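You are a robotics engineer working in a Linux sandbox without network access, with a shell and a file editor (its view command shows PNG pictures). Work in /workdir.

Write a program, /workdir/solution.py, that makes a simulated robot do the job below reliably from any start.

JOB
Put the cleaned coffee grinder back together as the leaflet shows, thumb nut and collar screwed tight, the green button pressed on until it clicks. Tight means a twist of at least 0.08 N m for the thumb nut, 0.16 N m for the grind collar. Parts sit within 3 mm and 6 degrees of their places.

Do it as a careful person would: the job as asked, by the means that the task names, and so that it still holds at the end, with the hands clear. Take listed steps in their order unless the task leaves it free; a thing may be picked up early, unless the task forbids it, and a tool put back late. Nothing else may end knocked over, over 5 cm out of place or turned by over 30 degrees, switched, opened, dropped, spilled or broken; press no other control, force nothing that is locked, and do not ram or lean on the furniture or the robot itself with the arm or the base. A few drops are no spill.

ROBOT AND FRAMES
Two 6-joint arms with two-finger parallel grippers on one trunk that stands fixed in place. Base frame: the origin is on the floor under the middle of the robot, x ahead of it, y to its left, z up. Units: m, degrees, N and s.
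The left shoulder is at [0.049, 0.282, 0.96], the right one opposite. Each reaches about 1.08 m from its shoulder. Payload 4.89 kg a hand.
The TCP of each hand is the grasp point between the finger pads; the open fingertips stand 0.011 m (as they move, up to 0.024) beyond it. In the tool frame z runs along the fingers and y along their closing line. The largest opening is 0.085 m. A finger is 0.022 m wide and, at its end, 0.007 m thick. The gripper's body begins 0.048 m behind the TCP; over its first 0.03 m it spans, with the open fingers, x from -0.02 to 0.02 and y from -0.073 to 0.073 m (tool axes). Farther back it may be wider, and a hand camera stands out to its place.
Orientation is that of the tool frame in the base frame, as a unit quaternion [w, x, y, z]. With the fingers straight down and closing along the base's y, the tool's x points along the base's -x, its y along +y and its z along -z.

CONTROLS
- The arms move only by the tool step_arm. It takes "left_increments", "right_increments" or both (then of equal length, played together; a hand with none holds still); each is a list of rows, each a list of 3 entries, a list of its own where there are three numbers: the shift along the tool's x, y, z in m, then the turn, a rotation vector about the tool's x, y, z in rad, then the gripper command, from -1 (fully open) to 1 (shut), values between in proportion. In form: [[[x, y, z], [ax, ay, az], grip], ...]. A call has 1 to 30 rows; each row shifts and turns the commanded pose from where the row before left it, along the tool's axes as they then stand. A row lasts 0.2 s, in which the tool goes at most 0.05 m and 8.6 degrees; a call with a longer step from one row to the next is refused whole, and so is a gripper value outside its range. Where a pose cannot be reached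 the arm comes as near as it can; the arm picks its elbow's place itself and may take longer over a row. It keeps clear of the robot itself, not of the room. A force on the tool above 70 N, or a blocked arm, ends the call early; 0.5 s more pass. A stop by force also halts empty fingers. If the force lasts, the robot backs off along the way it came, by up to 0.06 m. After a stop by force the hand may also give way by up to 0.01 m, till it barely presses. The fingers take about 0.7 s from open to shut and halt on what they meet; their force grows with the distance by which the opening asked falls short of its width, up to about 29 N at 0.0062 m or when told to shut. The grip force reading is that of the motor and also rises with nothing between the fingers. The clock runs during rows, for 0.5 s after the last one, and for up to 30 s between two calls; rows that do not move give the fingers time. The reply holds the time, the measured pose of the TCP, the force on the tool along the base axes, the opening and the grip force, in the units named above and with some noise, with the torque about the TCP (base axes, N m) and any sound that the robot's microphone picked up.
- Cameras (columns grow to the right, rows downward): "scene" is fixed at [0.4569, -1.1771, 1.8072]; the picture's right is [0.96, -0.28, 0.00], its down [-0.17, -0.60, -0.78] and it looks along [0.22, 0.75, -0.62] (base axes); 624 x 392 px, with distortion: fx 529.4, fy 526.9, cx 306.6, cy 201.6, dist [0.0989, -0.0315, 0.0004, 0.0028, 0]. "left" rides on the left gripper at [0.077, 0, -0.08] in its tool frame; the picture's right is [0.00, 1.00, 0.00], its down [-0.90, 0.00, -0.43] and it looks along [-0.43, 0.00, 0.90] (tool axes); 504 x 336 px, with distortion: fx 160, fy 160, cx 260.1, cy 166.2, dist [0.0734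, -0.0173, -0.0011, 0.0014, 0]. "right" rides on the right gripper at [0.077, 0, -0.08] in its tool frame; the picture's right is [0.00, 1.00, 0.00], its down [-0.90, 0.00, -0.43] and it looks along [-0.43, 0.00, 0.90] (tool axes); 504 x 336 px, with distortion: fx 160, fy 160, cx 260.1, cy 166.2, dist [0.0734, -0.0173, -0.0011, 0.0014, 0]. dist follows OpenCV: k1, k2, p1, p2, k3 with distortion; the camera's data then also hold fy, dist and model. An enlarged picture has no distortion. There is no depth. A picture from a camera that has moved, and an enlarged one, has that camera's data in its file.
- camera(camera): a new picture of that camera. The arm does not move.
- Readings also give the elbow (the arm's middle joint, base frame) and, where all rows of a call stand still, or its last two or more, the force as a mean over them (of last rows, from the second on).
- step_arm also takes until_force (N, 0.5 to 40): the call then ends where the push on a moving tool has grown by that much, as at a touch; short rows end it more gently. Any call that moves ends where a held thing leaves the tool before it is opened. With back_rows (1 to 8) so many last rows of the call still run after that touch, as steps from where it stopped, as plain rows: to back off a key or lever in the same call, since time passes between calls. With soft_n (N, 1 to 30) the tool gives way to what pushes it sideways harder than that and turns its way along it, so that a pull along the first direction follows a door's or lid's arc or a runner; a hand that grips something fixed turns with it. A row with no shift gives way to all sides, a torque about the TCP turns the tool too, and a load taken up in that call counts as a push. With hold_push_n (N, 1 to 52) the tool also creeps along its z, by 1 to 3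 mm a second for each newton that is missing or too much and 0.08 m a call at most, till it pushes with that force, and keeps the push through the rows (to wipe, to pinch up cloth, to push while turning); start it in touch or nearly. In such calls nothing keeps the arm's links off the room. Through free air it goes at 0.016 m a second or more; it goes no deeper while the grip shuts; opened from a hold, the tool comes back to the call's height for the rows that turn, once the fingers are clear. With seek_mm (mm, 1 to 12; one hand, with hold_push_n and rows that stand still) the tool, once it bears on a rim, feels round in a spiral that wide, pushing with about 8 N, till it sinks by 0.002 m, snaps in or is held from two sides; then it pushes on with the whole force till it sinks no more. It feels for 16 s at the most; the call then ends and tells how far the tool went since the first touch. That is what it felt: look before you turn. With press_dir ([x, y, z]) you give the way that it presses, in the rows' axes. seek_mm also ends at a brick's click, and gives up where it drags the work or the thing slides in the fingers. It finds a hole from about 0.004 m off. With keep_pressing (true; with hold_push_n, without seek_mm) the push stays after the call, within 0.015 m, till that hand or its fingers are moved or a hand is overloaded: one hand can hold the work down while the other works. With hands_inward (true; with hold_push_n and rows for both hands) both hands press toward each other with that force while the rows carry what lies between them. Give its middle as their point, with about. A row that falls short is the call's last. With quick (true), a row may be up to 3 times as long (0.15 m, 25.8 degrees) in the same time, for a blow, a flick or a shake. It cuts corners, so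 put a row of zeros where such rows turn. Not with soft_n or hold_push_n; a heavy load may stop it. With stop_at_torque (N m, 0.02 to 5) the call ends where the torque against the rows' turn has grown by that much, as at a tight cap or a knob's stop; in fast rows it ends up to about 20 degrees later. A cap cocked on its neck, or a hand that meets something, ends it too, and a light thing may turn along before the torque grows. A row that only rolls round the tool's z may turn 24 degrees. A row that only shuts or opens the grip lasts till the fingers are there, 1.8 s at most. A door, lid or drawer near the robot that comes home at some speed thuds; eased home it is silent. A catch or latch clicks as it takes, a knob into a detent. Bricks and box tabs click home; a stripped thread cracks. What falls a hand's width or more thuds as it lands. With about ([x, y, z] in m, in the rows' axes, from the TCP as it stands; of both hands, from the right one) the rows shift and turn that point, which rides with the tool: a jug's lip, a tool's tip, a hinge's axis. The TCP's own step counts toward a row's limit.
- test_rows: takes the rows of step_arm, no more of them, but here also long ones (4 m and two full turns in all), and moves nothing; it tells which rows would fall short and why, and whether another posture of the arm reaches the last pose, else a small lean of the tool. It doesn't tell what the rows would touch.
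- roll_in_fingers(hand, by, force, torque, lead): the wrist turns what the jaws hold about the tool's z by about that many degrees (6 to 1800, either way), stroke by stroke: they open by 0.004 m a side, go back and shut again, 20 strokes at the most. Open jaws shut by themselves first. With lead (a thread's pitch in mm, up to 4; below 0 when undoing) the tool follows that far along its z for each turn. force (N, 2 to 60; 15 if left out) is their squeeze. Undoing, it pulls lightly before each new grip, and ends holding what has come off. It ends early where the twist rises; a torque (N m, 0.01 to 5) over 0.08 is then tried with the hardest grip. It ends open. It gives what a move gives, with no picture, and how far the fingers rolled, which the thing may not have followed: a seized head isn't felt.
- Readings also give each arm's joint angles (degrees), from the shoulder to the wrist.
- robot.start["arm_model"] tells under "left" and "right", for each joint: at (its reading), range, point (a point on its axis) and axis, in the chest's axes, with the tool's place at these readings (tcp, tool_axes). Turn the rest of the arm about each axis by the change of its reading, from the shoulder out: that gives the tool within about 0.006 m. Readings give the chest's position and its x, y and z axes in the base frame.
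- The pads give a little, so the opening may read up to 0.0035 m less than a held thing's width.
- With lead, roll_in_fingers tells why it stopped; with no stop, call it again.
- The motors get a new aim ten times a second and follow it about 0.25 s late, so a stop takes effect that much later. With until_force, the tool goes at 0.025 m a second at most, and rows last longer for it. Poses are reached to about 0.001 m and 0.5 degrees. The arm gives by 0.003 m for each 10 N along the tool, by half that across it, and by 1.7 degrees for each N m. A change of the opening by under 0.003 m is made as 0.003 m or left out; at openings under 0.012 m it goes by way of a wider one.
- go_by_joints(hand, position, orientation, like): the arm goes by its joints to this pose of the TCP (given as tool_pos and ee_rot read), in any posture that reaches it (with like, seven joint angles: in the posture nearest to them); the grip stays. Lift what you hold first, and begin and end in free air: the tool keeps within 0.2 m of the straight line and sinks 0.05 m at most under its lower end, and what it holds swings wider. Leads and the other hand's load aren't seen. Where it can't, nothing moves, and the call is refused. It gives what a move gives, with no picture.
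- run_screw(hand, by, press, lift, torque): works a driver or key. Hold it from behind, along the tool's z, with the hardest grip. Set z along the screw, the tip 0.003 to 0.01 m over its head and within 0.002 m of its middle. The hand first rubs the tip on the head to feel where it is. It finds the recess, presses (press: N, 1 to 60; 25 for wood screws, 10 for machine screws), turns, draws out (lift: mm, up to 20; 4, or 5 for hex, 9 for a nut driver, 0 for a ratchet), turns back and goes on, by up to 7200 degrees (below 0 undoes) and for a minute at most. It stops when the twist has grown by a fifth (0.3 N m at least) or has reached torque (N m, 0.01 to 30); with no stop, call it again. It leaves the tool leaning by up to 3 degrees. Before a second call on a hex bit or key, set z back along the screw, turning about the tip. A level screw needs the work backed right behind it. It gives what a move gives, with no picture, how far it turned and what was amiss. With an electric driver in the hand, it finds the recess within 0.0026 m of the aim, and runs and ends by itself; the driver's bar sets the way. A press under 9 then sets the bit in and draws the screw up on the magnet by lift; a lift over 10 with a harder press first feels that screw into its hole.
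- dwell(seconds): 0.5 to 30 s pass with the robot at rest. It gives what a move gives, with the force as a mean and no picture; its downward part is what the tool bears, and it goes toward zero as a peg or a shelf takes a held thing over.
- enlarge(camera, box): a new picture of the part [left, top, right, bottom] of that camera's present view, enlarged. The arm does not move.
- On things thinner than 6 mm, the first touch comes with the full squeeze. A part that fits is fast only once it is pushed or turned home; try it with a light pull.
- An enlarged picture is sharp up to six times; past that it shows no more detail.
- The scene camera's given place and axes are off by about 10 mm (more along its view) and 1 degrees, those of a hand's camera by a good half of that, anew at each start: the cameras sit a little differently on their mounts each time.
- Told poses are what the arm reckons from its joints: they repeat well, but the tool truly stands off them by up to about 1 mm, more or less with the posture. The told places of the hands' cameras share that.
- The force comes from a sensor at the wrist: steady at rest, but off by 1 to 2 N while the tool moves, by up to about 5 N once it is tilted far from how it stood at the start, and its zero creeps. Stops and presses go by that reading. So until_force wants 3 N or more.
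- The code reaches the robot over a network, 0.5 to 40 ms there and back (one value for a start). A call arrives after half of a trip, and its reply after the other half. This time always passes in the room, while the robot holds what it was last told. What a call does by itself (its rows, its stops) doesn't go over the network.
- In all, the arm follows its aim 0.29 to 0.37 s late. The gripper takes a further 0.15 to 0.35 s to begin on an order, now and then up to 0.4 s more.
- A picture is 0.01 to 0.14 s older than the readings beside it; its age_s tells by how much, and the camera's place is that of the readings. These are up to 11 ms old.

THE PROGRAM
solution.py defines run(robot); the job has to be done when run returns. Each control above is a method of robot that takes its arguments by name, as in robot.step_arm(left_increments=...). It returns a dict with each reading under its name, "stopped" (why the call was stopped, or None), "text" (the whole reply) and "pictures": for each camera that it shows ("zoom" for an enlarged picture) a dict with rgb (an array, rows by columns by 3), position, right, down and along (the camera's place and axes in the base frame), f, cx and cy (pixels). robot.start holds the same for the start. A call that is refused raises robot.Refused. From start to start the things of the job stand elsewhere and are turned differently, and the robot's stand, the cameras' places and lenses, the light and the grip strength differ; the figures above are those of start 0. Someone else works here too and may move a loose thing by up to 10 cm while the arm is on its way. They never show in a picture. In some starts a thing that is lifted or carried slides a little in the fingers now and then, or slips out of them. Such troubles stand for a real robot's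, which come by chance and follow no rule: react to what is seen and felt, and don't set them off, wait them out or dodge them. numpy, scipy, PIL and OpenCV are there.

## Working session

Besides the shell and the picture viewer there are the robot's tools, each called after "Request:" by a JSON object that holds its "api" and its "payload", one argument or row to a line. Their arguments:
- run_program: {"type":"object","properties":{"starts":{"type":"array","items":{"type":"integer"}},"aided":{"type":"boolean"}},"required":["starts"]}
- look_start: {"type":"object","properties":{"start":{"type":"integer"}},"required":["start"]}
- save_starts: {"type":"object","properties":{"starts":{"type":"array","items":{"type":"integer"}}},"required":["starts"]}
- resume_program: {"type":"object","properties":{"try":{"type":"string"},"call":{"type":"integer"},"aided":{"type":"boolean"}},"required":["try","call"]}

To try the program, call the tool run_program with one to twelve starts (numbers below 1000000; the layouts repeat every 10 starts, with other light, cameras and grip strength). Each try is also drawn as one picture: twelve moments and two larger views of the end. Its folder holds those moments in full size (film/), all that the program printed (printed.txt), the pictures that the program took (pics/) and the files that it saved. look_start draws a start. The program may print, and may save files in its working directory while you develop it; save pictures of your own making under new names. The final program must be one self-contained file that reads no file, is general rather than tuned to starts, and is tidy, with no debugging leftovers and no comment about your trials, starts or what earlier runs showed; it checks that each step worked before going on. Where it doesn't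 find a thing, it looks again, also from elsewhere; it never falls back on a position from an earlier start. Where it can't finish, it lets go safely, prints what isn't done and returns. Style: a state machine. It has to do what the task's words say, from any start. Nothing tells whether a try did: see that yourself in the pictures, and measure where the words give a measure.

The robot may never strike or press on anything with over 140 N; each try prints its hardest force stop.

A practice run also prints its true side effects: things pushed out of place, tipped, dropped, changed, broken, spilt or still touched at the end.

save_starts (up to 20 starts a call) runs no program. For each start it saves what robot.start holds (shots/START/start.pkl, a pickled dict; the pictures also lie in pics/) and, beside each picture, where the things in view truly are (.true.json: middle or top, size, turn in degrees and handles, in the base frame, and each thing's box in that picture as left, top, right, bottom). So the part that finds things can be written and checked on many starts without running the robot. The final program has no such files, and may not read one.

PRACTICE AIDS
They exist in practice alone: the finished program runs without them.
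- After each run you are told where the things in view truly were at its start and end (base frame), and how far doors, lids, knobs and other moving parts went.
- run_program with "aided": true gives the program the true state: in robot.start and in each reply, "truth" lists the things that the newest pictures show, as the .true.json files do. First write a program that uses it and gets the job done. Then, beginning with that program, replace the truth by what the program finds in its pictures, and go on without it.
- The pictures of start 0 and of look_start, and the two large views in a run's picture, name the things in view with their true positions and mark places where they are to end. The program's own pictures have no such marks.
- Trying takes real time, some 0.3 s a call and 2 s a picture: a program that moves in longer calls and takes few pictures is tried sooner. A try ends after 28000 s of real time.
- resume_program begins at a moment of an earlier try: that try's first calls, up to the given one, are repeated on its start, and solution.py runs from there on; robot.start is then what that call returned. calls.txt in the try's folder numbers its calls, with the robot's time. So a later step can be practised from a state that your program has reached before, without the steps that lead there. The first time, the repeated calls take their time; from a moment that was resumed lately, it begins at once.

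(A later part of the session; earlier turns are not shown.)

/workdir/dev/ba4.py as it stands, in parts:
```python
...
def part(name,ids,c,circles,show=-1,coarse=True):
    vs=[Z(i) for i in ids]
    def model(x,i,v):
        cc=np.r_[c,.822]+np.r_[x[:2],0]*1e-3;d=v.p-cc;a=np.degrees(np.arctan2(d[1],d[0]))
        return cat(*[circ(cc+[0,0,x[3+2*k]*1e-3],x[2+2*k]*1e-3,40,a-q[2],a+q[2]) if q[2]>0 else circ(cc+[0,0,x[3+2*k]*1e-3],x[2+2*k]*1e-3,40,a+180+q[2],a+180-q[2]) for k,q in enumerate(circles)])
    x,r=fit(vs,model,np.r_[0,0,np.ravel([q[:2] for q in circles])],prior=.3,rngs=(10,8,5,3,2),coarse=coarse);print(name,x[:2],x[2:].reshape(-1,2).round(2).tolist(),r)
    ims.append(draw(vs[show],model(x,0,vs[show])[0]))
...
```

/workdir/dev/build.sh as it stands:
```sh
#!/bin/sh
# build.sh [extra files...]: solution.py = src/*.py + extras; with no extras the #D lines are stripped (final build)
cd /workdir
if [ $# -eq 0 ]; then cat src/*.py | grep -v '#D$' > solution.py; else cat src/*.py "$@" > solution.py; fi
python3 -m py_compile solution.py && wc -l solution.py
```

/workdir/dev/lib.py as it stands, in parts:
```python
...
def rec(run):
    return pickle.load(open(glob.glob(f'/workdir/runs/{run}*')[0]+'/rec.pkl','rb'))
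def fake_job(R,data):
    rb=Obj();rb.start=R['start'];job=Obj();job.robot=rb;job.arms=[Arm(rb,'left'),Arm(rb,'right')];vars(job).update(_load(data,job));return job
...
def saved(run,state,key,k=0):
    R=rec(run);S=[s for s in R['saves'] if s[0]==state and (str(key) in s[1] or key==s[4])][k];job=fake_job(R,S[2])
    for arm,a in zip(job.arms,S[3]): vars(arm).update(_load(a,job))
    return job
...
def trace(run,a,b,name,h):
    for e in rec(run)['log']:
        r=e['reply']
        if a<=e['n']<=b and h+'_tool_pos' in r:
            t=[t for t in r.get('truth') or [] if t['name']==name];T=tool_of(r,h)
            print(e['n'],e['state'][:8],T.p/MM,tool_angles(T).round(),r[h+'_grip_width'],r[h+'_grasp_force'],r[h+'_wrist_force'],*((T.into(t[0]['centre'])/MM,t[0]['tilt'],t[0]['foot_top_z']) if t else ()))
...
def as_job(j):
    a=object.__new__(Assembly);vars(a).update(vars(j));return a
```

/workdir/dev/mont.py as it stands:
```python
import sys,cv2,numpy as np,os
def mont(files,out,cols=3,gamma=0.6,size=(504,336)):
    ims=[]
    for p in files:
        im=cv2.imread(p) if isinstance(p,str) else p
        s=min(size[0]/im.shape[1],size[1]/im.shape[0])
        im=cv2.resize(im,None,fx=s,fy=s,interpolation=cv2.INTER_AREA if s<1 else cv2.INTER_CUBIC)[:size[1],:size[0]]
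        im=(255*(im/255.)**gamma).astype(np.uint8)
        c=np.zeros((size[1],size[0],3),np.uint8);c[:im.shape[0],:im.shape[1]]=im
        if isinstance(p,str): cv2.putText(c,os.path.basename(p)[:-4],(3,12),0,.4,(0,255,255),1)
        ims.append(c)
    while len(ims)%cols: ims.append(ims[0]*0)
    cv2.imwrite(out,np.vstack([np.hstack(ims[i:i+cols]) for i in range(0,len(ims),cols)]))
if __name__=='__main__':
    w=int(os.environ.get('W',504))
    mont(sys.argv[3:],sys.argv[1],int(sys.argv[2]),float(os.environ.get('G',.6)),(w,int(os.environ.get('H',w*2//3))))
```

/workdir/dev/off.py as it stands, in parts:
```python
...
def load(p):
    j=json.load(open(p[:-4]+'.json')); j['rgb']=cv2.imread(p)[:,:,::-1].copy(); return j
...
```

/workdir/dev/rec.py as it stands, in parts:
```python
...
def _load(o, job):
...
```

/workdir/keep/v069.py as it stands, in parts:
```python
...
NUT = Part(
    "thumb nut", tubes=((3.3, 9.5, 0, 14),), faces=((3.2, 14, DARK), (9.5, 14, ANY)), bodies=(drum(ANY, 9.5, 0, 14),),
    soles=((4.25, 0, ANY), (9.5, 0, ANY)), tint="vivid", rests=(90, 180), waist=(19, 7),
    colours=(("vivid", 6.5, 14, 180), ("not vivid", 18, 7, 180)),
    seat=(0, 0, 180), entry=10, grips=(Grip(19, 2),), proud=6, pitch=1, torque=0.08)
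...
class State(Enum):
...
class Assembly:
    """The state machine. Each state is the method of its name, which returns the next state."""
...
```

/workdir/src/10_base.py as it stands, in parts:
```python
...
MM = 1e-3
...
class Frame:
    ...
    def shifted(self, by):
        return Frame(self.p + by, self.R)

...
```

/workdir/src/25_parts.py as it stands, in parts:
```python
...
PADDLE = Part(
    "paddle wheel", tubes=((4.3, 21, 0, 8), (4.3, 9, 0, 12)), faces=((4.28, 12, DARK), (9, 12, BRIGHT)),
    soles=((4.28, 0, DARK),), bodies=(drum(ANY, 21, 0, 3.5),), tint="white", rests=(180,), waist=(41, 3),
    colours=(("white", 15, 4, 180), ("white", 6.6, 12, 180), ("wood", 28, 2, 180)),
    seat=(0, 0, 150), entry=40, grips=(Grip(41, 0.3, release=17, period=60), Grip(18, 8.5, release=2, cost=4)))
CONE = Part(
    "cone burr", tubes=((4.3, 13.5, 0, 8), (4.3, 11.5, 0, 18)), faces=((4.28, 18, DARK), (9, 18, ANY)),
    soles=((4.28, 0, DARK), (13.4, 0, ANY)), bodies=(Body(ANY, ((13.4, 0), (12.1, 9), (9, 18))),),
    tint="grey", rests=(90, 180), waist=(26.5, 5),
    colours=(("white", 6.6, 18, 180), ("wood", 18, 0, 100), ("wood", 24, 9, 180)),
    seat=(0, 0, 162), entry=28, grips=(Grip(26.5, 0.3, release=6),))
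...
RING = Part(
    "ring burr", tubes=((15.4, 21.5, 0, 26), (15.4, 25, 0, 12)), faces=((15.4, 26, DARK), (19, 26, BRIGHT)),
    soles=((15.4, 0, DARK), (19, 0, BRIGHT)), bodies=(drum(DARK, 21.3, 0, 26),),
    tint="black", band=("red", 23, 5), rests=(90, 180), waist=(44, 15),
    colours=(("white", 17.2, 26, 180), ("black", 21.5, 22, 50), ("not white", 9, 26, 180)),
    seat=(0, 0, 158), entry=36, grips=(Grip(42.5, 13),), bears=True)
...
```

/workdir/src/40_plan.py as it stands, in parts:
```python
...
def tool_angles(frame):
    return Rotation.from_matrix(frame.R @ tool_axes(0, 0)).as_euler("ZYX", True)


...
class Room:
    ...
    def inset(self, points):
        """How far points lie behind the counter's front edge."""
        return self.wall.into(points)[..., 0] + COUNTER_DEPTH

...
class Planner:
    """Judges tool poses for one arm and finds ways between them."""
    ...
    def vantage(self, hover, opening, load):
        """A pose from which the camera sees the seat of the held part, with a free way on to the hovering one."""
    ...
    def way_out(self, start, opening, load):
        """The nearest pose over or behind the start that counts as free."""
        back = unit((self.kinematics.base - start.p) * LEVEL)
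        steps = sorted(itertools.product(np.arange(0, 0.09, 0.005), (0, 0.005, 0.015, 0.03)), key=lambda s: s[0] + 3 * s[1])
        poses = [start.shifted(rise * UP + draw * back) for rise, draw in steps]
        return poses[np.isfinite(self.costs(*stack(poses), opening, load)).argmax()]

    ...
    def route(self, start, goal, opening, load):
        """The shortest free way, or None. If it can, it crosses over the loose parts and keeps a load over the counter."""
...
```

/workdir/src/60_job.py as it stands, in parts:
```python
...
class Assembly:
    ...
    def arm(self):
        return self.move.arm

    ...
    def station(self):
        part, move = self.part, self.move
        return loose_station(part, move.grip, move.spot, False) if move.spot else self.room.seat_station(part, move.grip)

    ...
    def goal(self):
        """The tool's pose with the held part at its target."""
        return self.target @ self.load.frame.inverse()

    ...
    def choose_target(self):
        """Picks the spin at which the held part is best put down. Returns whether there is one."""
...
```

View /workdir/runs/069_start187/film.png

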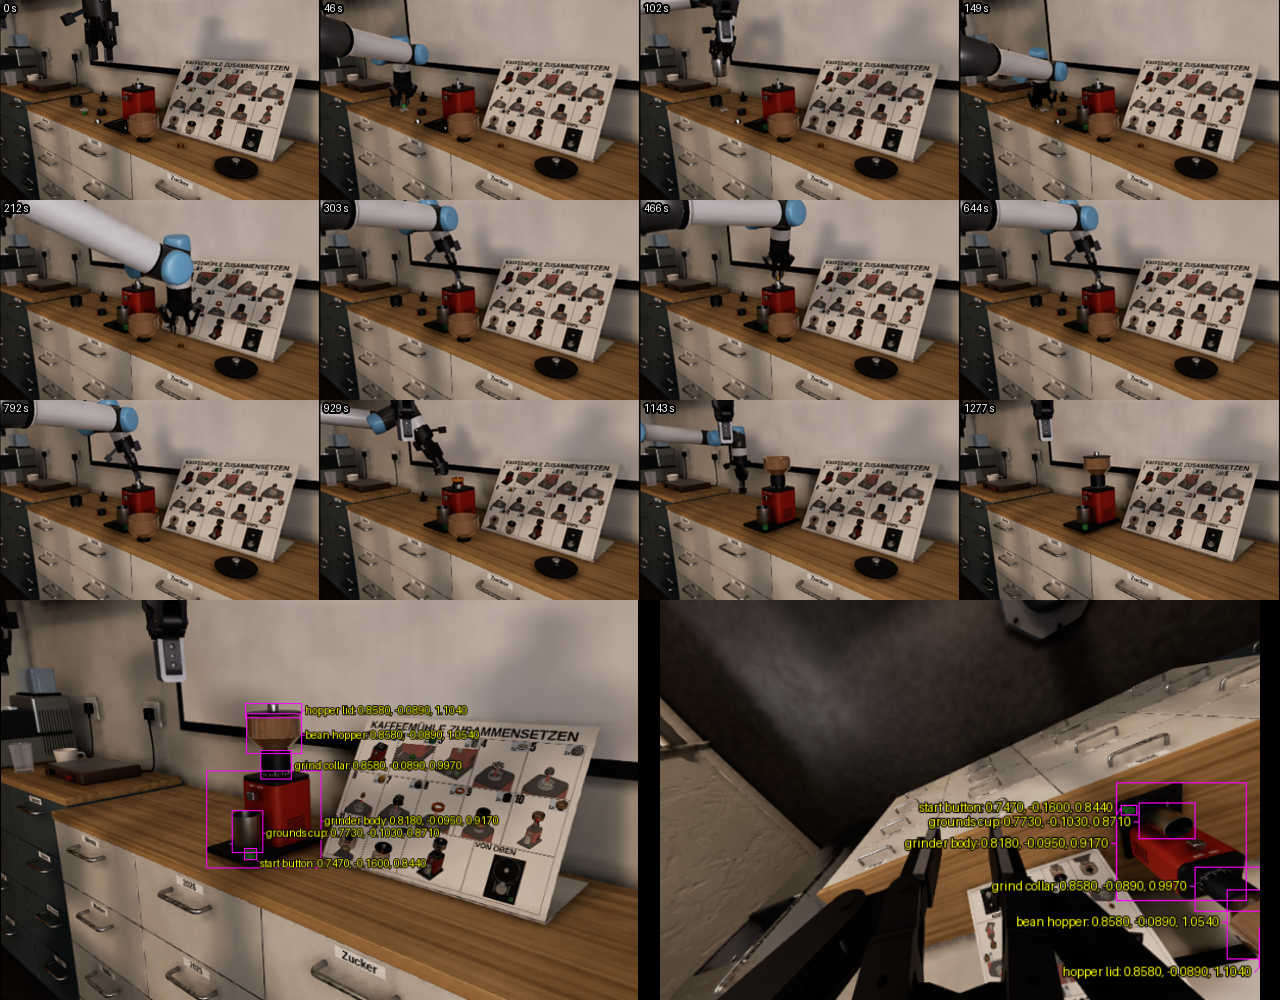

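```bash
cd /workdir && python3 - <<'E'
L=[l.split() for l in open('runs/069_start187/calls.txt')]
o=[];t0=0
for l in L:
    n,t=int(l[0]),float(l[1])
    if 120<n<580: o.append((f'\n[{n}@{t:.0f}]' if l[-1]=='enlarge' else 't' if l[-1]=='test_rows' else 'D' if l[-1]=='dwell' else f'{t-t0:.1f}'))
    t0=t
print(' '.join(o))
E
cat src/50_arm.py
```

```text
[121@192] 
[122@192] 
[123@192] t 1.8 4.3 1.6 2.1 
[129@202] 3.2 t 3.0 2.7 
[134@212] 2.5 1.9 2.4 t 3.1 
[140@222] 
[141@222] 
[142@223] t 1.9 2.8 1.6 1.6 
[148@231] 1.4 t 6.7 3.0 
[153@243] 
[154@243] 2.2 1.7 3.4 1.6 3.9 1.8 3.7 1.6 3.7 1.0 1.0 1.1 1.6 1.2 1.3 1.2 1.2 1.3 1.2 1.3 1.2 1.2 1.3 1.2 1.2 1.3 1.2 1.3 1.2 1.2 1.3 1.2 1.6 1.5 1.6 3.8 1.6 3.9 1.0 1.1 1.0 1.7 1.2 1.2 1.3 1.2 1.2 1.3 1.2 1.2 1.3 1.2 1.2 1.3 1.2 1.3 1.2 1.2 1.3 1.2 1.2 1.5 1.4 1.7 3.7 1.8 3.9 1.0 1.1 1.0 1.6 1.3 1.2 1.2 1.3 1.2 1.2 1.3 1.2 1.3 1.2 1.2 1.3 1.2 1.2 1.3 1.2 1.3 1.2 1.2 1.7 1.4 1.6 3.5 2.0 3.9 1.8 3.5 1.6 3.9 1.8 3.9 1.4 3.8 1.1 1.0 1.0 1.9 1.2 1.2 1.3 1.2 1.3 1.2 1.2 1.3 1.2 1.2 1.3 1.2 1.3 1.2 1.2 1.3 1.2 1.2 1.3 1.6 1.5 2.0 3.8 1.7 3.8 1.1 1.0 1.1 1.6 1.2 1.3 1.2 1.2 1.3 1.2 1.3 1.2 1.2 1.3 1.2 1.2 1.3 1.2 1.2 1.3 1.2 1.3 1.2 1.6 1.3 1.6 3.4 1.7 3.8 1.8 3.7 1.7 3.8 1.1 1.0 1.0 1.7 1.2 1.3 1.2 1.2 1.3 1.2 1.2 1.3 1.2 1.3 1.2 1.2 1.3 1.2 1.2 1.3 1.2 1.2 1.3 1.6 1.5 2.0 3.9 1.7 3.8 1.0 1.1 1.0 1.9 1.2 1.2 1.3 1.2 1.2 1.3 1.2 1.2 1.3 1.2 1.3 1.2 1.2 1.3 1.2 1.2 1.3 1.2 1.3 1.6 1.4 1.9 3.8 1.6 3.9 1.0 1.1 1.0 1.8 1.3 1.2 1.3 1.2 1.2 1.3 1.2 1.2 1.3 1.2 1.2 1.3 1.2 1.3 1.2 1.2 1.3 1.2 1.2 1.7 1.4 1.7 3.4 1.7 3.8 1.6 3.8 1.6 3.9 1.0 1.0 1.1 1.8 1.3 1.2 1.2 1.3 1.2 1.3 1.2 1.2 1.3 1.2 1.2 1.3 1.2 1.3 1.2 1.2 1.3 1.2 1.2 1.7 1.4 1.6 3.9 1.6 3.8 1.1 1.0 1.1 1.6 1.2 1.3 1.2 1.2 1.3 1.2 1.3 1.2 1.2 1.3 1.2 1.2 1.3 1.2 1.3 1.2 1.2 1.2 1.3 1.6 1.5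 1.6 3.5 1.8 3.9 1.8 3.4 1.7 3.8 1.6 3.8 1.7 3.8 1.1 1.0 1.0 1.7 1.2 1.2 1.3 1.2 1.3 1.2 1.2 1.3 1.2 1.3 1.2 1.2 1.3 1.2 1.2 1.3 1.2 1.2 1.3 1.4 1.4 1.9 3.5 1.6 3.7 1.0 1.0 1.1 1.6 1.3 1.2 1.2 1.3 1.2 1.2 1.3 1.2 1.3 1.2 1.2 1.3 1.2 1.2 1.3 1.0 1.1 1.0 1.6 1.3 2.0 
[532@828] 2.0 t 6.6 2.7 
[537@840] 2.6 1.6 2.5 t 3.4 
[543@851] 
[544@852] 
[545@852] t 1.2 1.9 5.9 1.6 2.3 
[552@865] t 4.7 1.2 t 5.0 2.6 
[559@880] 2.5 2.7 0.8 3.1 2.4 t 2.7 
[567@895] 
[568@895] 
[569@895] t 1.2 
[572@898] 
[573@898] 
[574@898] t 1.6 2.6 2.7 2.0


# ---------------------------------------------------------------- an arm with its hand and camera

class Arm:
    def __init__(self, robot, side):
        self.robot, self.side = robot, side
        self.outward = 1 if side == "left" else -1
        self.reply = robot.start
        self.kinematics = Kinematics(robot.start["arm_model"][side], np.array(robot.start["chest position"]))
        self.lens = robot.start["pictures"][side]
        self.mount = CAMERA_MOUNT
        self.grip = -1.0
        self.sounds = ""

    def read(self, name):
        return np.array(self.reply[f"{self.side}_{name}"], float)

    @property
    def pose(self):
        return Frame(self.read("tool_pos"), Rotation.from_quat(np.roll(self.read("ee_rot"), -1)).as_matrix())

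    @property
    def opening(self):
        return float(self.read("grip_width"))

    @property
    def force(self):
        return self.read("mean force" if f"{self.side}_mean force" in self.reply else "wrist_force")

    @property
    def holding(self):
        return self.opening > 1.5 * MM and self.read("grasp_force") > 0.8

    def rows(self, poses):
        return [[a.into(b.p).tolist(), Rotation.from_matrix(a.R.T @ b.R).as_rotvec().round(9).tolist(), self.grip]
                for a, b in zip(poses, poses[1:])]

    def reaches(self, way):
        """Whether the robot's own test finds the way within reach and clear of the other arm."""
        rows = self.rows([self.pose, *reversed(way[::-(len(way) // 30 + 1)])])
        return "fall short" not in self.robot.test_rows(**{f"{self.side}_increments": rows})["text"]

    def step(self, rows, **options):
        """Plays the rows. Returns why they were stopped, if they were."""
        for first in range(0, len(rows), 30):
            self.reply = self.robot.step_arm(**{f"{self.side}_increments": rows[first:first + 30]}, **options)
            self.sounds += str(self.reply.get("heard", ""))
            if self.reply["stopped"]:
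                return self.reply["stopped"]
        return None

    def follow(self, frames, rest=0, **options):
        """Takes the tool through the frames, one a row unless that is too far, then rests some rows."""
        poses = [self.pose]
        for frame in frames:
            change = angle_change(poses[-1], frame)
            rows = int(max(np.linalg.norm(frame.p - poses[-1].p) / 0.049, np.linalg.norm(change) / 8.4)) + 1
            poses += blend(poses[-1], frame, rows, change)
        poses += poses[-1:] * rest
        stopped = self.step(self.rows(poses), **options)
        if stopped and "left the tool" in stopped and self.holding:
            gaps = [np.linalg.norm(frame.p - self.pose.p) + 0.1 * np.linalg.norm(frame.R - self.pose.R) for frame in frames]
            return self.follow(frames[np.argmin(gaps):], rest, **options) if gaps else None
        return stopped

    def go(self, goal, step=0.02, start=None, **options):
        """Goes to a pose in a straight line; with a start, along the line from there."""
        start = start or self.pose
        change = angle_change(start, goal)
        rows = int(max(np.linalg.norm(goal.p - start.p) / step, np.linalg.norm(change) / TURN_STEP)) + 1
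        return self.follow(blend(start, goal, rows, change), **options)

    def shift(self, by, step=0.02, **options):
        return self.go(self.pose.shifted(by), step, **options)

    def bear_on(self, way, force, frames=(), rest=5, **options):
        """Follows the frames while the tool presses the given way."""
        return self.follow(frames, rest, hold_push_n=force, press_dir=(way @ self.pose.R).tolist(), **options)

    def twist(self, centre):
        """The torque on the tool about the vertical through a point."""
        return (self.read("wrist_torque") + np.cross(self.pose.p - centre, self.force))[2]

    def steady_twist(self, centre):
        values = []
        for _ in range(3):
            self.follow([], rest=2)
            values.append(self.twist(centre))
        return np.mean(values)

    def set_fingers(self, *openings):
        """Drives the fingers to each of the openings in turn."""
        grips = np.clip(1 - 2 * np.array(openings) / FULL_OPENING, -1, 1).tolist()
        self.grip = grips[-1]
        if self.step([[[0.0] * 3, [0.0] * 3, grip] for grip in grips + [self.grip] * 2]):
            self.follow([], rest=3)

    def zoom(self, point, radius):
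        """An enlarged picture of a ball round the point."""
        lens = View(self.lens, self.pose @ self.mount)
        half = lens.size / 2 * np.clip(2 * radius * lens.pixels_per_metre(point) / lens.size[1], 1 / 6, 1)
        middle = np.clip(lens.project(point), half, lens.size - half)
        box = np.clip(np.r_[middle - half, middle + half], 0, np.tile(lens.size, 2))
        return self.robot.enlarge(camera=self.side, box=box.tolist())["pictures"]["zoom"]

    def look(self, point=None, radius=None, blockers=()):
        """A view from the hand's camera: the whole of it, or enlarged round a point."""
        picture = self.zoom(point, radius) if radius else self.robot.camera(camera=self.side)["pictures"][self.side]
        tool = Frame(self.pose.p, told_camera(picture).R @ CAMERA_MOUNT.R.T)
        return View(picture, tool @ self.mount, [hand_solid(tool, self.opening), *blockers])

    def look_in_hand(self, point, radius):
        """An enlarged view round a point, both in the tool frame."""
        return View(self.zoom(self.pose.out(point), radius), self.mount, [hand_solid(Frame(), self.opening)])

    def calibrate(self):
        """Measures how the camera sits on the open hand. Returns whether that worked."""
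        pictures = [self.zoom(self.pose.out([0, side * 0.046, -0.01]), 0.027) for side in (-1, 1)]
        self.mount, quality = calibrate_on_fingers(pictures, CAMERA_MOUNT, self.opening)
        return quality > 0.7
```

```bash
cd /workdir && cat > dev/x_stop.py <<'E'
_STOP = lambda state, part: (_ for _ in ()).throw(KeyboardInterrupt()) if False else None
_run0 = Assembly.next_part
def _np(self):
    return State.FINISH if NUT in self.room.fitted else _run0(self)
Assembly.next_part = _np
E
dev/build.sh dev/rec.py dev/x_stop.py
```

```text
2288 solution.py
```

Request:
{"api": "run_program", "payload": {
  "starts": [187],
  "aided": true
}}

```text
start 187: the program ran to its end; ended at 516 s after 276 calls; force stops 0; side effects: none; picture: runs/070_start187/film.png
truly, at the start (base frame, m): grinder body middle [0.818, -0.096, 0.917], turned -81.0 degrees; paddle wheel middle [0.744, 0.237, 0.828], turned -22.0 degrees; cone burr middle [0.714, 0.014, 0.831], turned 72.0 degrees; ring burr middle [0.78, 0.114, 0.835], turned -18.0 degrees; gasket middle [1.005, 0.001, 0.827], turned 114.0 degrees; bean hopper middle [0.758, -0.268, 0.864], turned -18.0 degrees; finger guard middle [0.902, 0.345, 0.849], turned -34.0 degrees; hopper lid middle [0.836, -0.596, 0.836], turned -16.0 degrees; grounds cup middle [0.959, 0.13, 0.857], turned 103.0 degrees; thumb nut middle [0.819, -0.395, 0.829], turned -174.0 degrees; grind collar middle [0.749, 0.347, 0.847], turned -131.0 degrees; start button middle [0.719, 0.167, 0.829], turned 24.0 degrees
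truly, at the end (base frame, m): grinder body middle [0.818, -0.096, 0.917], turned -81.0 degrees; paddle wheel middle [0.744, 0.237, 0.828], turned -22.0 degrees; cone burr middle [0.714, 0.014, 0.831], turned 72.0 degrees; ring burr middle [0.78, 0.114, 0.835], turned -18.0 degrees; gasket middle [1.005, 0.001, 0.827], turned 114.0 degrees; bean hopper middle [0.758, -0.268, 0.864], turned -18.0 degrees; finger guard middle [0.902, 0.345, 0.849], turned -34.0 degrees; hopper lid middle [0.836, -0.596, 0.836], turned -16.0 degrees; grounds cup middle [0.254, -0.229, 0.028], turned 102.0 degrees; thumb nut middle [0.819, -0.395, 0.829], turned -174.0 degrees; grind collar middle [0.749, 0.347, 0.847], turned -131.0 degrees; start button middle [0.747, -0.161, 0.844], turned 25.0 degrees
truly, parts that move: top workshop drawer slides from 0 (shut) to 306 (open) mm: 0 at the start, 0 to 0 on the way, 0 at the end; top plan drawer slides from 0 (shut) to 306 (open) mm: 0 at the start, 0 to 0 on the way, 0 at the end; third workshop drawer slides from 0 (shut) to 306 (open) mm: 0 at the start, 0 to 0 on the way, 0 at the end; third plan drawer slides from 0 (shut) to 306 (open) mm: 0 at the start, 0 to 0 on the way, 0 at the end; top guest drawer slides from 0 (shut) to 306 (open) mm: 0 at the start, 0 to 0 on the way, 0 at the end; top spare drawer slides from 0 (shut) to 306 (open) mm: 0 at the start, 0 to 0 on the way, 0 at the end
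last finish:grounds cup calls 276 time 515.9 cpu 209
```

```bash
cd /workdir && awk '/==== grounds cup/{f=1} f' runs/070_start187/log.txt | cut -c1-200 | head -14; dev/py <<'E'
trace('070_start187',58,80,'grounds cup','left')
R=rec('070_start187')
job=as_job(saved('070_start187','carry','grounds'));print('inset of grinder',job.room.inset(job.room.grinder.p), job.room.wall.yaw)
for e in R['log']:
    if e['state'].startswith('carry:gr') and e['call']=='step_arm':
        f=job.arm.pose
        for r in e['args']['left_increments']:
            f=f@Frame(np.array(r[0]),Rotation.from_rotvec(r[1]).as_matrix()); c=(f@job.load.frame).p
            print((f.p/MM).round(),tool_angles(f).round(),'cup foot over counter',round((c[2]-.822)/MM),'inset',round(job.room.inset(c)/MM))
        print(e['reply']['stopped'])
E
```

```text
[59] next_part [59] plan ==== grounds cup left [150.  20.   0.] 55 -20 0.64 None
[59] approach  seen grounds cup [ 1.15 -0.26] 0.73
[65] grasp  width 0.0543 34.3 [ 0.88 -0.29  0.62] [0.69 0.3  0.49]
[68] carry    [70] stop: row 30 (left hand): the held thing left the tool
   [70] >> heard: thud, thud
grounds cup: it slipped out of the fingers
[70] recover    [71] >> heard: thud
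[71] survey grinder scores [np.float64(0.54), np.float64(0.45), np.float64(0.43), np.float64(0.37)] 0.61 [27.  2.  0.]
grinder [856.07 -88.09 823.15] -170.04501786889816
[81] search  seen hopper lid [ 0.75 -0.45] 0.88
 seen paddle wheel [0.44 0.46] 0.88
 seen finger guard [1.02 0.48] 0.89
 seen thumb nut [0.01 0.17] 0.96
 seen gasket [ 0.46 -0.13] 0.96
58 press:gr [ 478.9  500.4 1199.4] [15. -0. -0.] 0.0851 0.0 [0.2, -0.3, 0.7] [-365.14 -482.29  344.97] 0 [0.822, 0.892]
61 approach [ 478.9  500.  1199. ] [15. -0. -0.] 0.0851 0.1 [0.3, -0.8, 0.9] [-365.24 -481.91  344.57] 0 [0.822, 0.892]
62 approach [ 478.9  500.1 1199. ] [15. -0. -0.] 0.0711 0.0 [0.2, -0.5, 0.6] [-365.22 -482.    344.57] 0 [0.822, 0.892]
64 approach [956.5 129.1 941.4] [150.  20.  -0.] 0.0711 0.1 [0.7, -0.2, 0.6] [-27.22  -1.7   79.91] 0 [0.822, 0.892]
66 grasp:gr [958.3 130.3 888. ] [150.  20.   0.] 0.0711 0.1 [1.0, -0.3, 0.6] [-9.82 -0.25 29.41] 0 [0.822, 0.892]
67 grasp:gr [958.2 130.2 888.1] [150.  20.   0.] 0.0543 34.3 [0.9, -0.3, 0.8] [-9.82 -0.39 29.52] 0 [0.822, 0.892]
68 grasp:gr [957.5 130.5 940.4] [150.  20.   0.] 0.0543 34.7 [0.1, -0.3, -0.3] [-10.03   0.02  29.76] 0 [0.874, 0.944]
70 carry:gr [ 685.4   94.6 1086.5] [19. 20.  0.] 0.0 1.1 [0.0, -0.5, -0.1] [ 15.83 -73.96 973.71] 141 [0.122, 0.226]
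71 recover: [ 685.5   94.8 1086.5] [19. 20.  0.] 0.0 25.3 [-0.1, -0.2, 0.7] [ 128.88 -161.94 1168.33] 90 [-0.009, 0.065]
73 survey:g [ 480.9  500.6 1199.4] [15.  0.  0.] 0.0 25.5 [0.6, -0.9, 1.0] [ 408.68 -645.58 1171.4 ] 90 [-0.011, 0.067]
74 survey:g [ 480.8  500.6 1199.5] [15.  0.  0.] 0.0 24.6 [0.8, -0.5, -0.2] [ 408.59 -645.61 1171.5 ] 90 [-0.011, 0.067]
75 survey:g [ 480.8  500.5 1199.5] [15.  0.  0.] 0.0 25.2 [0.9, -0.5, -0.3] [ 407.11 -646.43 1171.5 ] 90 [-0.011, 0.067]
76 survey:g [ 719.1  190.3 1190.5] [ -0. -15.  -0.] 0.0 24.9 [0.2, -1.3, 0.0] [ 749.63 -419.57 1002.77] 90 [-0.011, 0.067]
77 survey:g [ 719.2  190.5 1190.3] [ -0. -15.  -0.] 0.0851 0.1 [0.3, -0.4, 0.2] [ 749.68 -419.77 1002.55] 90 [-0.011, 0.067]
inset of grinder 0.20755441358945978 9.999999999999998Traceback (most recent call last):
  File "/workdir/dev/_tmp17064.py", line 8, in <module>
    for r in e['args']['left_increments']:
             ~~~~~~~~~^^^^^^^^^^^^^^^^^^^
KeyError: 'left_increments'
```

View /workdir/runs/070_start187/film.png

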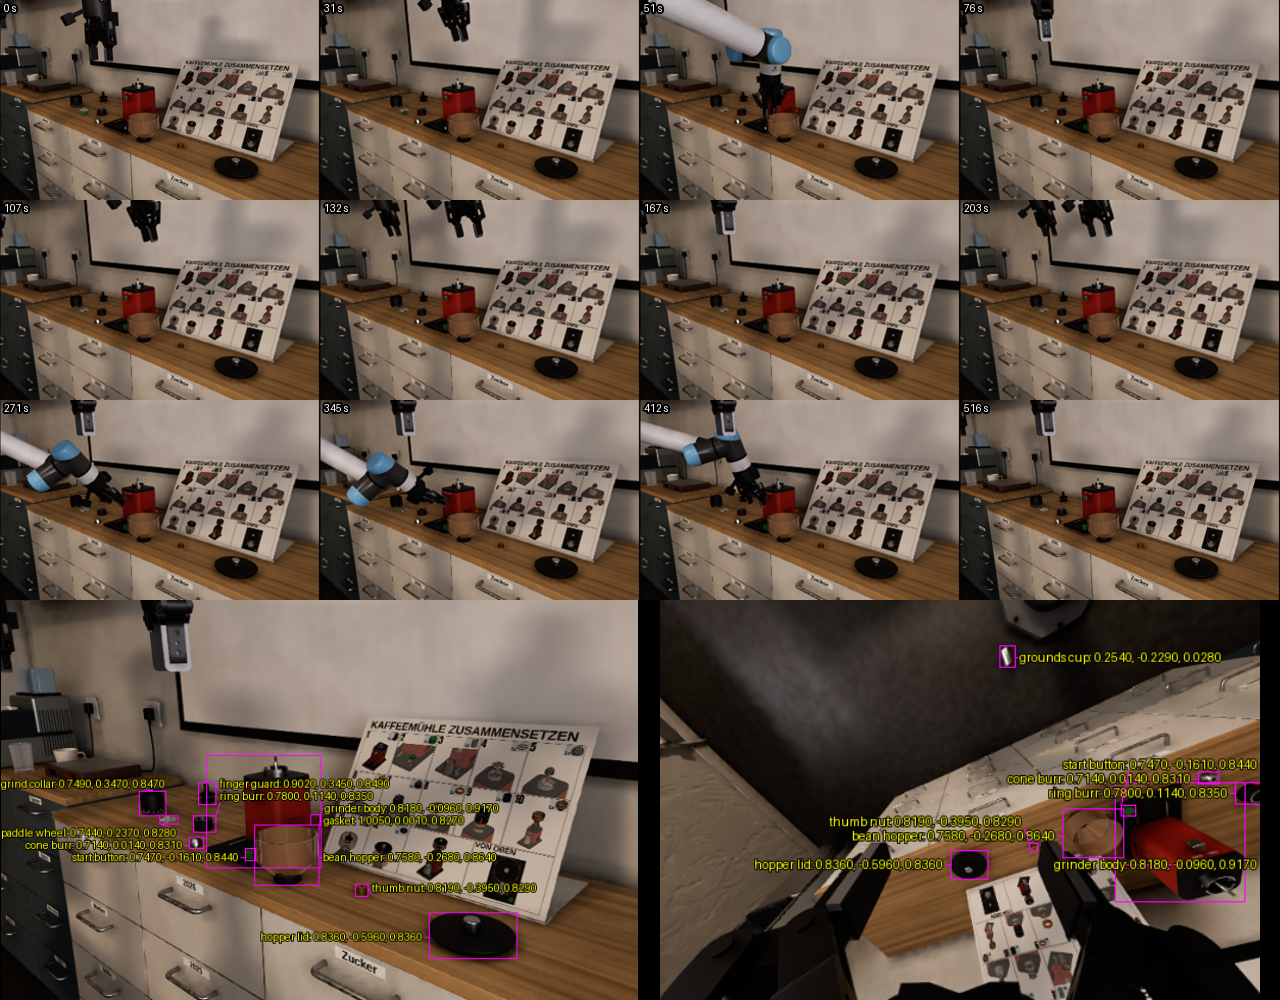

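```bash
cd /workdir && cat > dev/t_carry.py <<'E'
from lib import *
import lib
def carries(pat):
    for d in sorted(glob.glob(f'/workdir/runs/{pat}')):
        R=pickle.load(open(d+'/rec.pkl','rb'))
        for S in R['saves']:
            if S[0]!='carry': continue
            job=fake_job(R,S[2])
            for arm,a in zip(job.arms,S[3]): vars(arm).update(lib._load(a,job))
            yield d.split('start')[-1],S[4],as_job(job)
def plan_carry(job):
    if not job.choose_target(): return None
    arm=job.arm;P=Planner(arm,job.room);hover=job.goal.shifted(job.station.track[-1])
    v=hover if job.move.spot else P.vantage(hover,arm.opening,job.load)
    way=P.route(P.way_out(arm.pose,arm.opening,job.load),v,arm.opening,job.load)
    return way and way+(P.route(v,hover,arm.opening,job.load) or [])
def profile(job,way):
    c=np.array([(f@job.load.frame).p for f in way]);return (c[:,2]-.822)/MM,job.room.inset(c)/MM
if __name__=='__main__':
    last=None
    for s,n,job in carries(sys.argv[1]):
        if (s,job.part)==last and not job.move.spot and not spot: continue
        if not last or s!=last[0]: print('\n'+s,end=' ')
        last=s,job.part;spot=job.move.spot
        way=plan_carry(job)
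        if not way: print(job.part.name,'NONE',end=' ');continue
        h,i=profile(job,way)
        print(f"{job.part.name.split()[-1 if job.part not in (CONE,RING,PADDLE) else 0]}{'>' if spot else ''}:{len(way)}/{h.max():.0f}/{i.min():.0f}",end=' ')
E
cd dev; python3 t_carry.py '068_start16*'; echo; ./py <<'E'
from t_carry import *
for s,n,job in carries('070_start187'):
    way=plan_carry(job);h,i=profile(job,way)
    for f,a,b in zip(way,h,i): print((f.p/MM).round(),tool_angles(f).round(),round(a),round(b))
E
```

```text
160 button:9/116/152 cup:18/148/176 paddle:9/221/97 cone:9/222/60 nut:16/244/98 ring:19/243/82 gasket:13/226/98 collar:14/226/98 hopper:14/260/90 guard:14/327/86 lid:18/294/86 
161 button:18/158/74 cup:18/209/64 paddle:9/203/178 cone:12/203/44 nut:12/205/157 ring:16/257/101 gasket:12/244/155 collar:13/240/133 hopper:13/226/118 guard>:9/88/150 guard:12/308/94 lid:15/296/102 
162 button:15/151/80 cup:19/173/84 paddle:11/203/69 cone:8/201/147 nut:12/203/166 ring:62/345/-84 gasket:12/247/165 collar:12/247/142 hopper:11/275/100 guard>:9/87/49 guard:63/323/-51 lid:20/334/86 
163 button:15/156/48 cup:18/111/29 paddle:11/241/153 cone:10/242/163 nut:12/204/59 ring:13/256/145 gasket:14/255/130 collar:13/260/31 hopper:10/260/94 guard:14/323/133 lid:17/294/80 
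164 button:17/159/83 cup:10/93/77 paddle:10/224/214 cone:13/222/202 nut:14/204/145 ring:15/226/73 gasket:11/256/52 collar:8/243/199 hopper:11/252/73 guard:11/321/148 lid:16/335/71 
165 button:10/113/173 cup:29/194/199 cup>:7/53/86 cup:20/259/78 cup>:19/259/68 cup:24/275/73 paddle:11/222/135 cone:17/242/111 nut:8/204/36 ring:18/206/135 gasket:12/242/122 collar:18/246/102 hopper:11/275/90 guard:16/327/32 lid:15/295/66 
166 button:8/118/23 cup:19/212/81 paddle:10/242/201 cone:11/242/200 nut:11/243/36 ring:10/206/154 gasket:12/226/175 collar:9/226/198 hopper:14/280/80 guard:15/318/167 lid:20/331/94 
167 button:14/138/84 cup:55/307/67 cup>:9/89/44 cup>:14/87/47 cup:14/149/72 paddle:15/242/143 cone:9/202/82 nut:11/204/115 ring:14/246/143 gasket:12/246/166 collar:16/243/166 hopper:12/264/78 guard>:11/86/138 guard:14/306/137 lid:17/295/97 
168 button:11/118/235 cup:20/122/207 cup>:14/160/238 cup>:13/93/104 cup:60/192/104 paddle:10/222/109 cone:13/222/104 nut:11/204/83 ring:13/246/107 gasket:16/206/112 collar:13/226/112 hopper:11/225/74 guard:11/315/89 lid:24/335/27 
169 button:15/199/63 cup>:17/273/98 cup:9/94/99 paddle:10/223/49 cone:14/222/124 nut:14/204/77 nut>:14/127/74 nut>:16/44/72 nut:8/224/79 ring:12/238/129 gasket:13/243/177 collar:14/227/190 hopper:12/249/84 guard:13/324/132 lid:19/295/89 
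[718. 168. 929.] [-98.  10.   0.] 78 115
[718. 168. 969.] [-98.  10.   0.] 118 115
[722. 130. 971.] [-97.  10.   0.] 121 113
[727.  92. 973.] [-97.  10.   0.] 123 111
[731.  54. 976.] [-97.  10.   0.] 126 109
[736.  16. 978.] [-97.  10.   0.] 128 107
[741. -22. 981.] [-96.  10.   0.] 130 105
[745. -60. 983.] [-96.  10.   0.] 133 102
[750. -98. 985.] [-96.  10.   0.] 135 100
[ 754. -136.  988.] [-95.  10.   0.] 137 98
[ 759. -174.  990.] [-95.  10.   0.] 140 96
[ 759. -174.  950.] [-95.  10.   0.] 100 96
[ 759. -174.  910.] [-95.  10.   0.] 60 96
[ 745. -160.  890.] [-95.  10.   0.] 40 85
[948. 134. 979.] [150.  20.   0.] 92 335
[ 938.  137. 1018.] [150.  20.   0.] 131 326
[ 923.  142. 1054.] [150.  20.   0.] 168 313
[ 909.  146. 1091.] [150.  20.   0.] 204 299
[ 894.  151. 1128.] [150.  20.   0.] 241 286
[ 875.  157. 1162.] [150.  20.   0.] 275 268
[ 856.  163. 1197.] [150.  20.   0.] 310 250
[ 818.  175. 1197.] [150.  20.   0.] 310 215
[ 780.  188. 1197.] [150.  20.   0.] 310 180
[ 742.  200. 1197.] [150.  20.   0.] 310 144
[ 704.  212. 1197.] [150.  20.   0.] 310 109
[ 666.  224. 1197.] [150.  20.   0.] 310 74
[ 667.  217. 1191.] [143.  20.   0.] 304 73
[ 668.  210. 1184.] [135.  20.   0.] 298 73
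[ 670.  202. 1178.] [128.  20.   0.] 291 73
[ 671.  195. 1172.] [120.  20.   0.] 285 73
[ 672.  187. 1166.] [113.  20.   0.] 279 72
[ 673.  180. 1159.] [105.  20.   0.] 273 72
[ 674.  173. 1153.] [98. 20.  0.] 266 72
[ 675.  165. 1147.] [91. 20.  0.] 260 72
[ 677.  158. 1140.] [83. 20.  0.] 254 72
[ 678.  150. 1134.] [76. 20.  0.] 247 71
[ 679.  143. 1128.] [68. 20.  0.] 241 71
[ 680.  135. 1122.] [61. 20.  0.] 235 71
[ 681.  128. 1115.] [53. 20.  0.] 229 71
[ 682.  121. 1109.] [46. 20.  0.] 222 71
[ 684.  113. 1103.] [38. 20.  0.] 216 71
[ 685.  106. 1097.] [31. 20.  0.] 210 70
[ 686.   98. 1090.] [24. 20.  0.] 204 70
[ 687.   91. 1084.] [16. 20.  0.] 197 70
[ 688.   84. 1078.] [ 9. 20.  0.] 191 70
[ 689.   76. 1072.] [ 1. 20.  0.] 185 70
[ 691.   69. 1065.] [-6. 20.  0.] 179 70
[ 692.   61. 1059.] [-14.  20.   0.] 172 70
[ 693.   54. 1053.] [-21.  20.   0.] 166 70
[ 694.   46. 1047.] [-29.  20.   0.] 160 70
[ 695.   39. 1040.] [-36.  20.   0.] 153 70
[ 696.   32. 1034.] [-43.  20.   0.] 147 70
[ 698.   24. 1028.] [-51.  20.   0.] 141 70
[ 699.   17. 1021.] [-58.  20.   0.] 135 70
[ 700.    9. 1015.] [-66.  20.   0.] 128 70
[ 701.    2. 1009.] [-73.  20.   0.] 122 70
[ 702.   -5. 1003.] [-81.  20.   0.] 116 70
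[703. -13. 996.] [-88.  20.   0.] 110 70
[705. -20. 990.] [-96.  20.   0.] 103 70
[706. -28. 984.] [-103.   20.    0.] 97 70
[707. -35. 978.] [-111.   20.    0.] 91 70
[708. -43. 971.] [-118.   20.    0.] 85 69
[709. -50. 965.] [-125.   20.    0.] 78 69
[710. -57. 959.] [-133.   20.    0.] 72 69
[712. -65. 953.] [-140.   20.    0.] 66 69
[713. -72. 946.] [-148.   20.    0.] 60 69
[714. -80. 940.] [-155.   20.    0.] 53 69
[728. -94. 930.] [-155.   20.    0.] 43 80
[ 742. -108.  920.] [-155.   20.    0.] 33 92
```

```bash
cd /workdir && cat dev/slips.py; python3 dev/slips.py 2>&1 | cut -c1-170 | tail -50; sed -n 95,150p src/10_base.py
```

```text
import glob,pickle,sys,numpy as np
for d in sorted(sum([glob.glob(f'/workdir/runs/{p}') for p in sys.argv[1:]],[])):
    try: R=pickle.load(open(d+'/rec.pkl','rb'))
    except Exception as e: continue
    L=R['log'];t0=None;out=[]
    for a,e in zip(L,L[1:]):
        r=e['reply']
        if e['state'].startswith('grasp') and 'time_s' in r: t0=r['time_s']
        if r.get('stopped') and 'left the tool' in r['stopped'] and 'gasket' not in e['state']:
            h='left' if 'left_increments' in e['args'] else 'right'
            out.append(f"{e['n']} {e['state']} t={r['time_s']:.0f} since lift {r['time_s']-(t0 or 0):.1f} w {a['reply'].get(h+'_grip_width')}->{r[h+'_grip_width']} F {a['reply'].get(h+'_grasp_force')} {r['stopped'][11:18]}")
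    if out: print(d[14:],' | '.join(out))
        return self.tilt < 25

    @property
    def lying(self):
        return 25 <= self.tilt < 170


CAMERA_MOUNT = Frame(np.array([0.077, 0.0, -0.08]), turn("y", -25.47) @ turn("z", 90))


def grid(*axes):
    return np.stack(np.meshgrid(*axes, indexing="ij"), -1).reshape(-1, len(axes))


def span(half, step):
    count = int(round(half / step))
    return np.arange(-count, count + 1) * step


def fingertip_reach(opening):
    """How far the fingertips stand beyond the TCP: the fingers swing on a link."""
    link = 0.05715
    return 0.024 - link + np.sqrt(link ** 2 - (opening / 2 - 0.0058) ** 2)


class Kinematics:
    """Closed-form reach test for one arm in its elbow-up posture."""

    def __init__(self, model, chest):
        point, axis = np.array(model["point"]), np.array(model["axis"])
        self.base = point[0] + chest
        self.sideways = (point - point[0]) @ axis[1]
        in_plane = point - np.outer(self.sideways, axis[1])
        self.upper, self.fore = np.linalg.norm(in_plane[[3, 4]] - in_plane[[1, 3]], axis=1)
        self.wrist, self.hand = np.abs(axis[5:] @ (model["tcp"] - point[5]))

    def solve(self, p, R):
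        """For stacks of tool poses: spare reach, pan, roll and the wrist's and elbow's places."""
        z = R[:, :, 2]
        centre = p - self.hand * z
        flat = np.linalg.norm((centre - self.base)[:, :2], axis=1)
        pan = heading(centre - self.base) - np.degrees(np.arcsin(np.clip(self.sideways[6] / flat, -1, 1)))
        ahead, left = turn("z", pan)[:, :, 0], turn("z", pan)[:, :, 1]
        link = unit(np.cross(z, left))
        knuckle = centre - self.wrist * link
        out, rise = ((knuckle - self.base) * ahead).sum(1), knuckle[:, 2] - self.base[2]
        stretch = np.hypot(out, rise)
        bend = (self.upper ** 2 + stretch ** 2 - self.fore ** 2) / (2 * self.upper * stretch)
        slope = np.arctan2(rise, out) + np.arccos(np.clip(bend, -1, 1))
        elbow = self.base + self.upper * (np.cos(slope)[:, None] * ahead + np.sin(slope)[:, None] * UP)
        forearm_end = knuckle + (self.sideways[4] - self.sideways[5]) * left
        roll = np.degrees(np.arctan2(-(R[:, :, 1] * link).sum(1), -(R[:, :, 0] * link).sum(1)))
        folded = np.abs((z * left).sum(1)) - np.sin(np.radians(MOST_FOLD))
        spare = np.min([self.upper + self.fore - stretch, stretch - 0.25, -folded / 2], 0)
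        return spare, pan, roll, (centre, knuckle, forearm_end, elbow)
```

```bash
cd /workdir && python3 dev/slips.py '029*' '034*' '035*' '042*' '049*' '050*' '063*' '064*' '068*' '070*' 2>&1 | cut -c1-230 | tail -50
```

```text
029_start41 63 carry:grounds cup t=95 since lift 2.1 w 0.056->0.0 F 30.9 row 5 (
029_start46 399 carry:hopper lid t=818 since lift 1.6 w 0.0218->0.0 F 32.6 row 5 (
034_start68 150 grasp:grounds cup t=229 since lift 0.0 w 0.0557->0.0397 F 35.2 row 6 (
035_start70 63 carry:grounds cup t=104 since lift 6.4 w 0.0084->0.0 F 35.6 row 2 (
035_start72 121 carry:thumb nut t=218 since lift 2.0 w 0.0182->0.0 F 33.9 row 5 (
035_start75 437 carry:hopper lid t=932 since lift 2.1 w 0.0217->0.0 F 34.5 row 6 (
035_start76 98 carry:grounds cup t=150 since lift 1.7 w 0.0555->0.0092 F 39.6 row 4 (
042_start92 91 seat:paddle wheel t=145 since lift 7.3 w 0.042->0.0304 F 41.4 row 3 (
042_start98 39 carry:green button t=50 since lift 4.8 w 0.0216->0.0 F 33.7 row 1 (
049_start101 411 carry:finger guard t=905 since lift 2.1 w 0.0137->0.0 F 37.8 row 5 (
049_start102 92 seat:paddle wheel t=151 since lift 7.5 w 0.042->0.03 F 37.0 row 6 (
049_start104 38 carry:green button t=50 since lift 3.5 w 0.0216->0.0 F 45.1 row 13 
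049_start107 119 grasp:thumb nut t=213 since lift 0.0 w 0.0183->0.0 F 37.3 row 9 (
049_start109 413 grasp:hopper lid t=857 since lift 0.0 w 0.0217->0.0 F 42.7 row 10 
050_start111 252 carry:ring burr t=547 since lift 1.7 w 0.0428->0.0096 F 36.0 row 5 (
050_start112 264 carry:ring burr t=559 since lift 3.1 w 0.0423->0.0173 F 31.6 row 6 ( | 514 carry:hopper lid t=1120 since lift 3.0 w 0.0216->0.0 F 31.9 row 11 
063_start140 72 carry:grounds cup t=103 since lift 2.1 w None->0.0 F None row 4 (
063_start142 135 grasp:thumb nut t=214 since lift 0.0 w 0.0184->0.0 F 40.9 row 8 ( | 249 grasp:thumb nut t=382 since lift 0.0 w 0.0189->0.0 F 40.5 row 7 ( | 268 grasp:thumb nut t=420 since lift 0.0 w 0.0189->0.0 F 40.6 row 9 ( | 5
064_start150 430 grasp:hopper lid t=799 since lift 0.0 w 0.0215->0.0 F 38.7 row 8 (
064_start156 166 grasp:cone burr t=243 since lift 0.0 w 0.0266->0.0 F 31.3 row 10  | 302 carry:ring burr t=559 since lift 2.4 w None->0.0 F None row 7 (
068_start162 137 grasp:thumb nut t=230 since lift 0.0 w 0.0184->0.0 F 37.5 row 7 (
068_start166 299 carry:ring burr t=557 since lift 2.9 w None->0.0 F None row 8 ( | 491 grasp:hopper lid t=909 since lift 0.0 w 0.0212->0.0 F 40.3 row 8 (
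068_start167 71 carry:grounds cup t=97 since lift 2.7 w None->0.0022 F None row 4 ( | 546 carry:hopper lid t=1036 since lift 2.5 w None->0.0 F None row 7 (
068_start168 69 carry:grounds cup t=92 since lift 1.8 w None->0.0 F None row 4 (
068_start169 199 carry:thumb nut t=323 since lift 1.7 w None->0.0 F None row 4 (
068_start178 354 grasp:bean hopper t=702 since lift 0.0 w 0.0036->0.0 F 33.8 row 11 
070_start187 70 carry:grounds cup t=99 since lift 8.4 w None->0.0 F None row 30 
```

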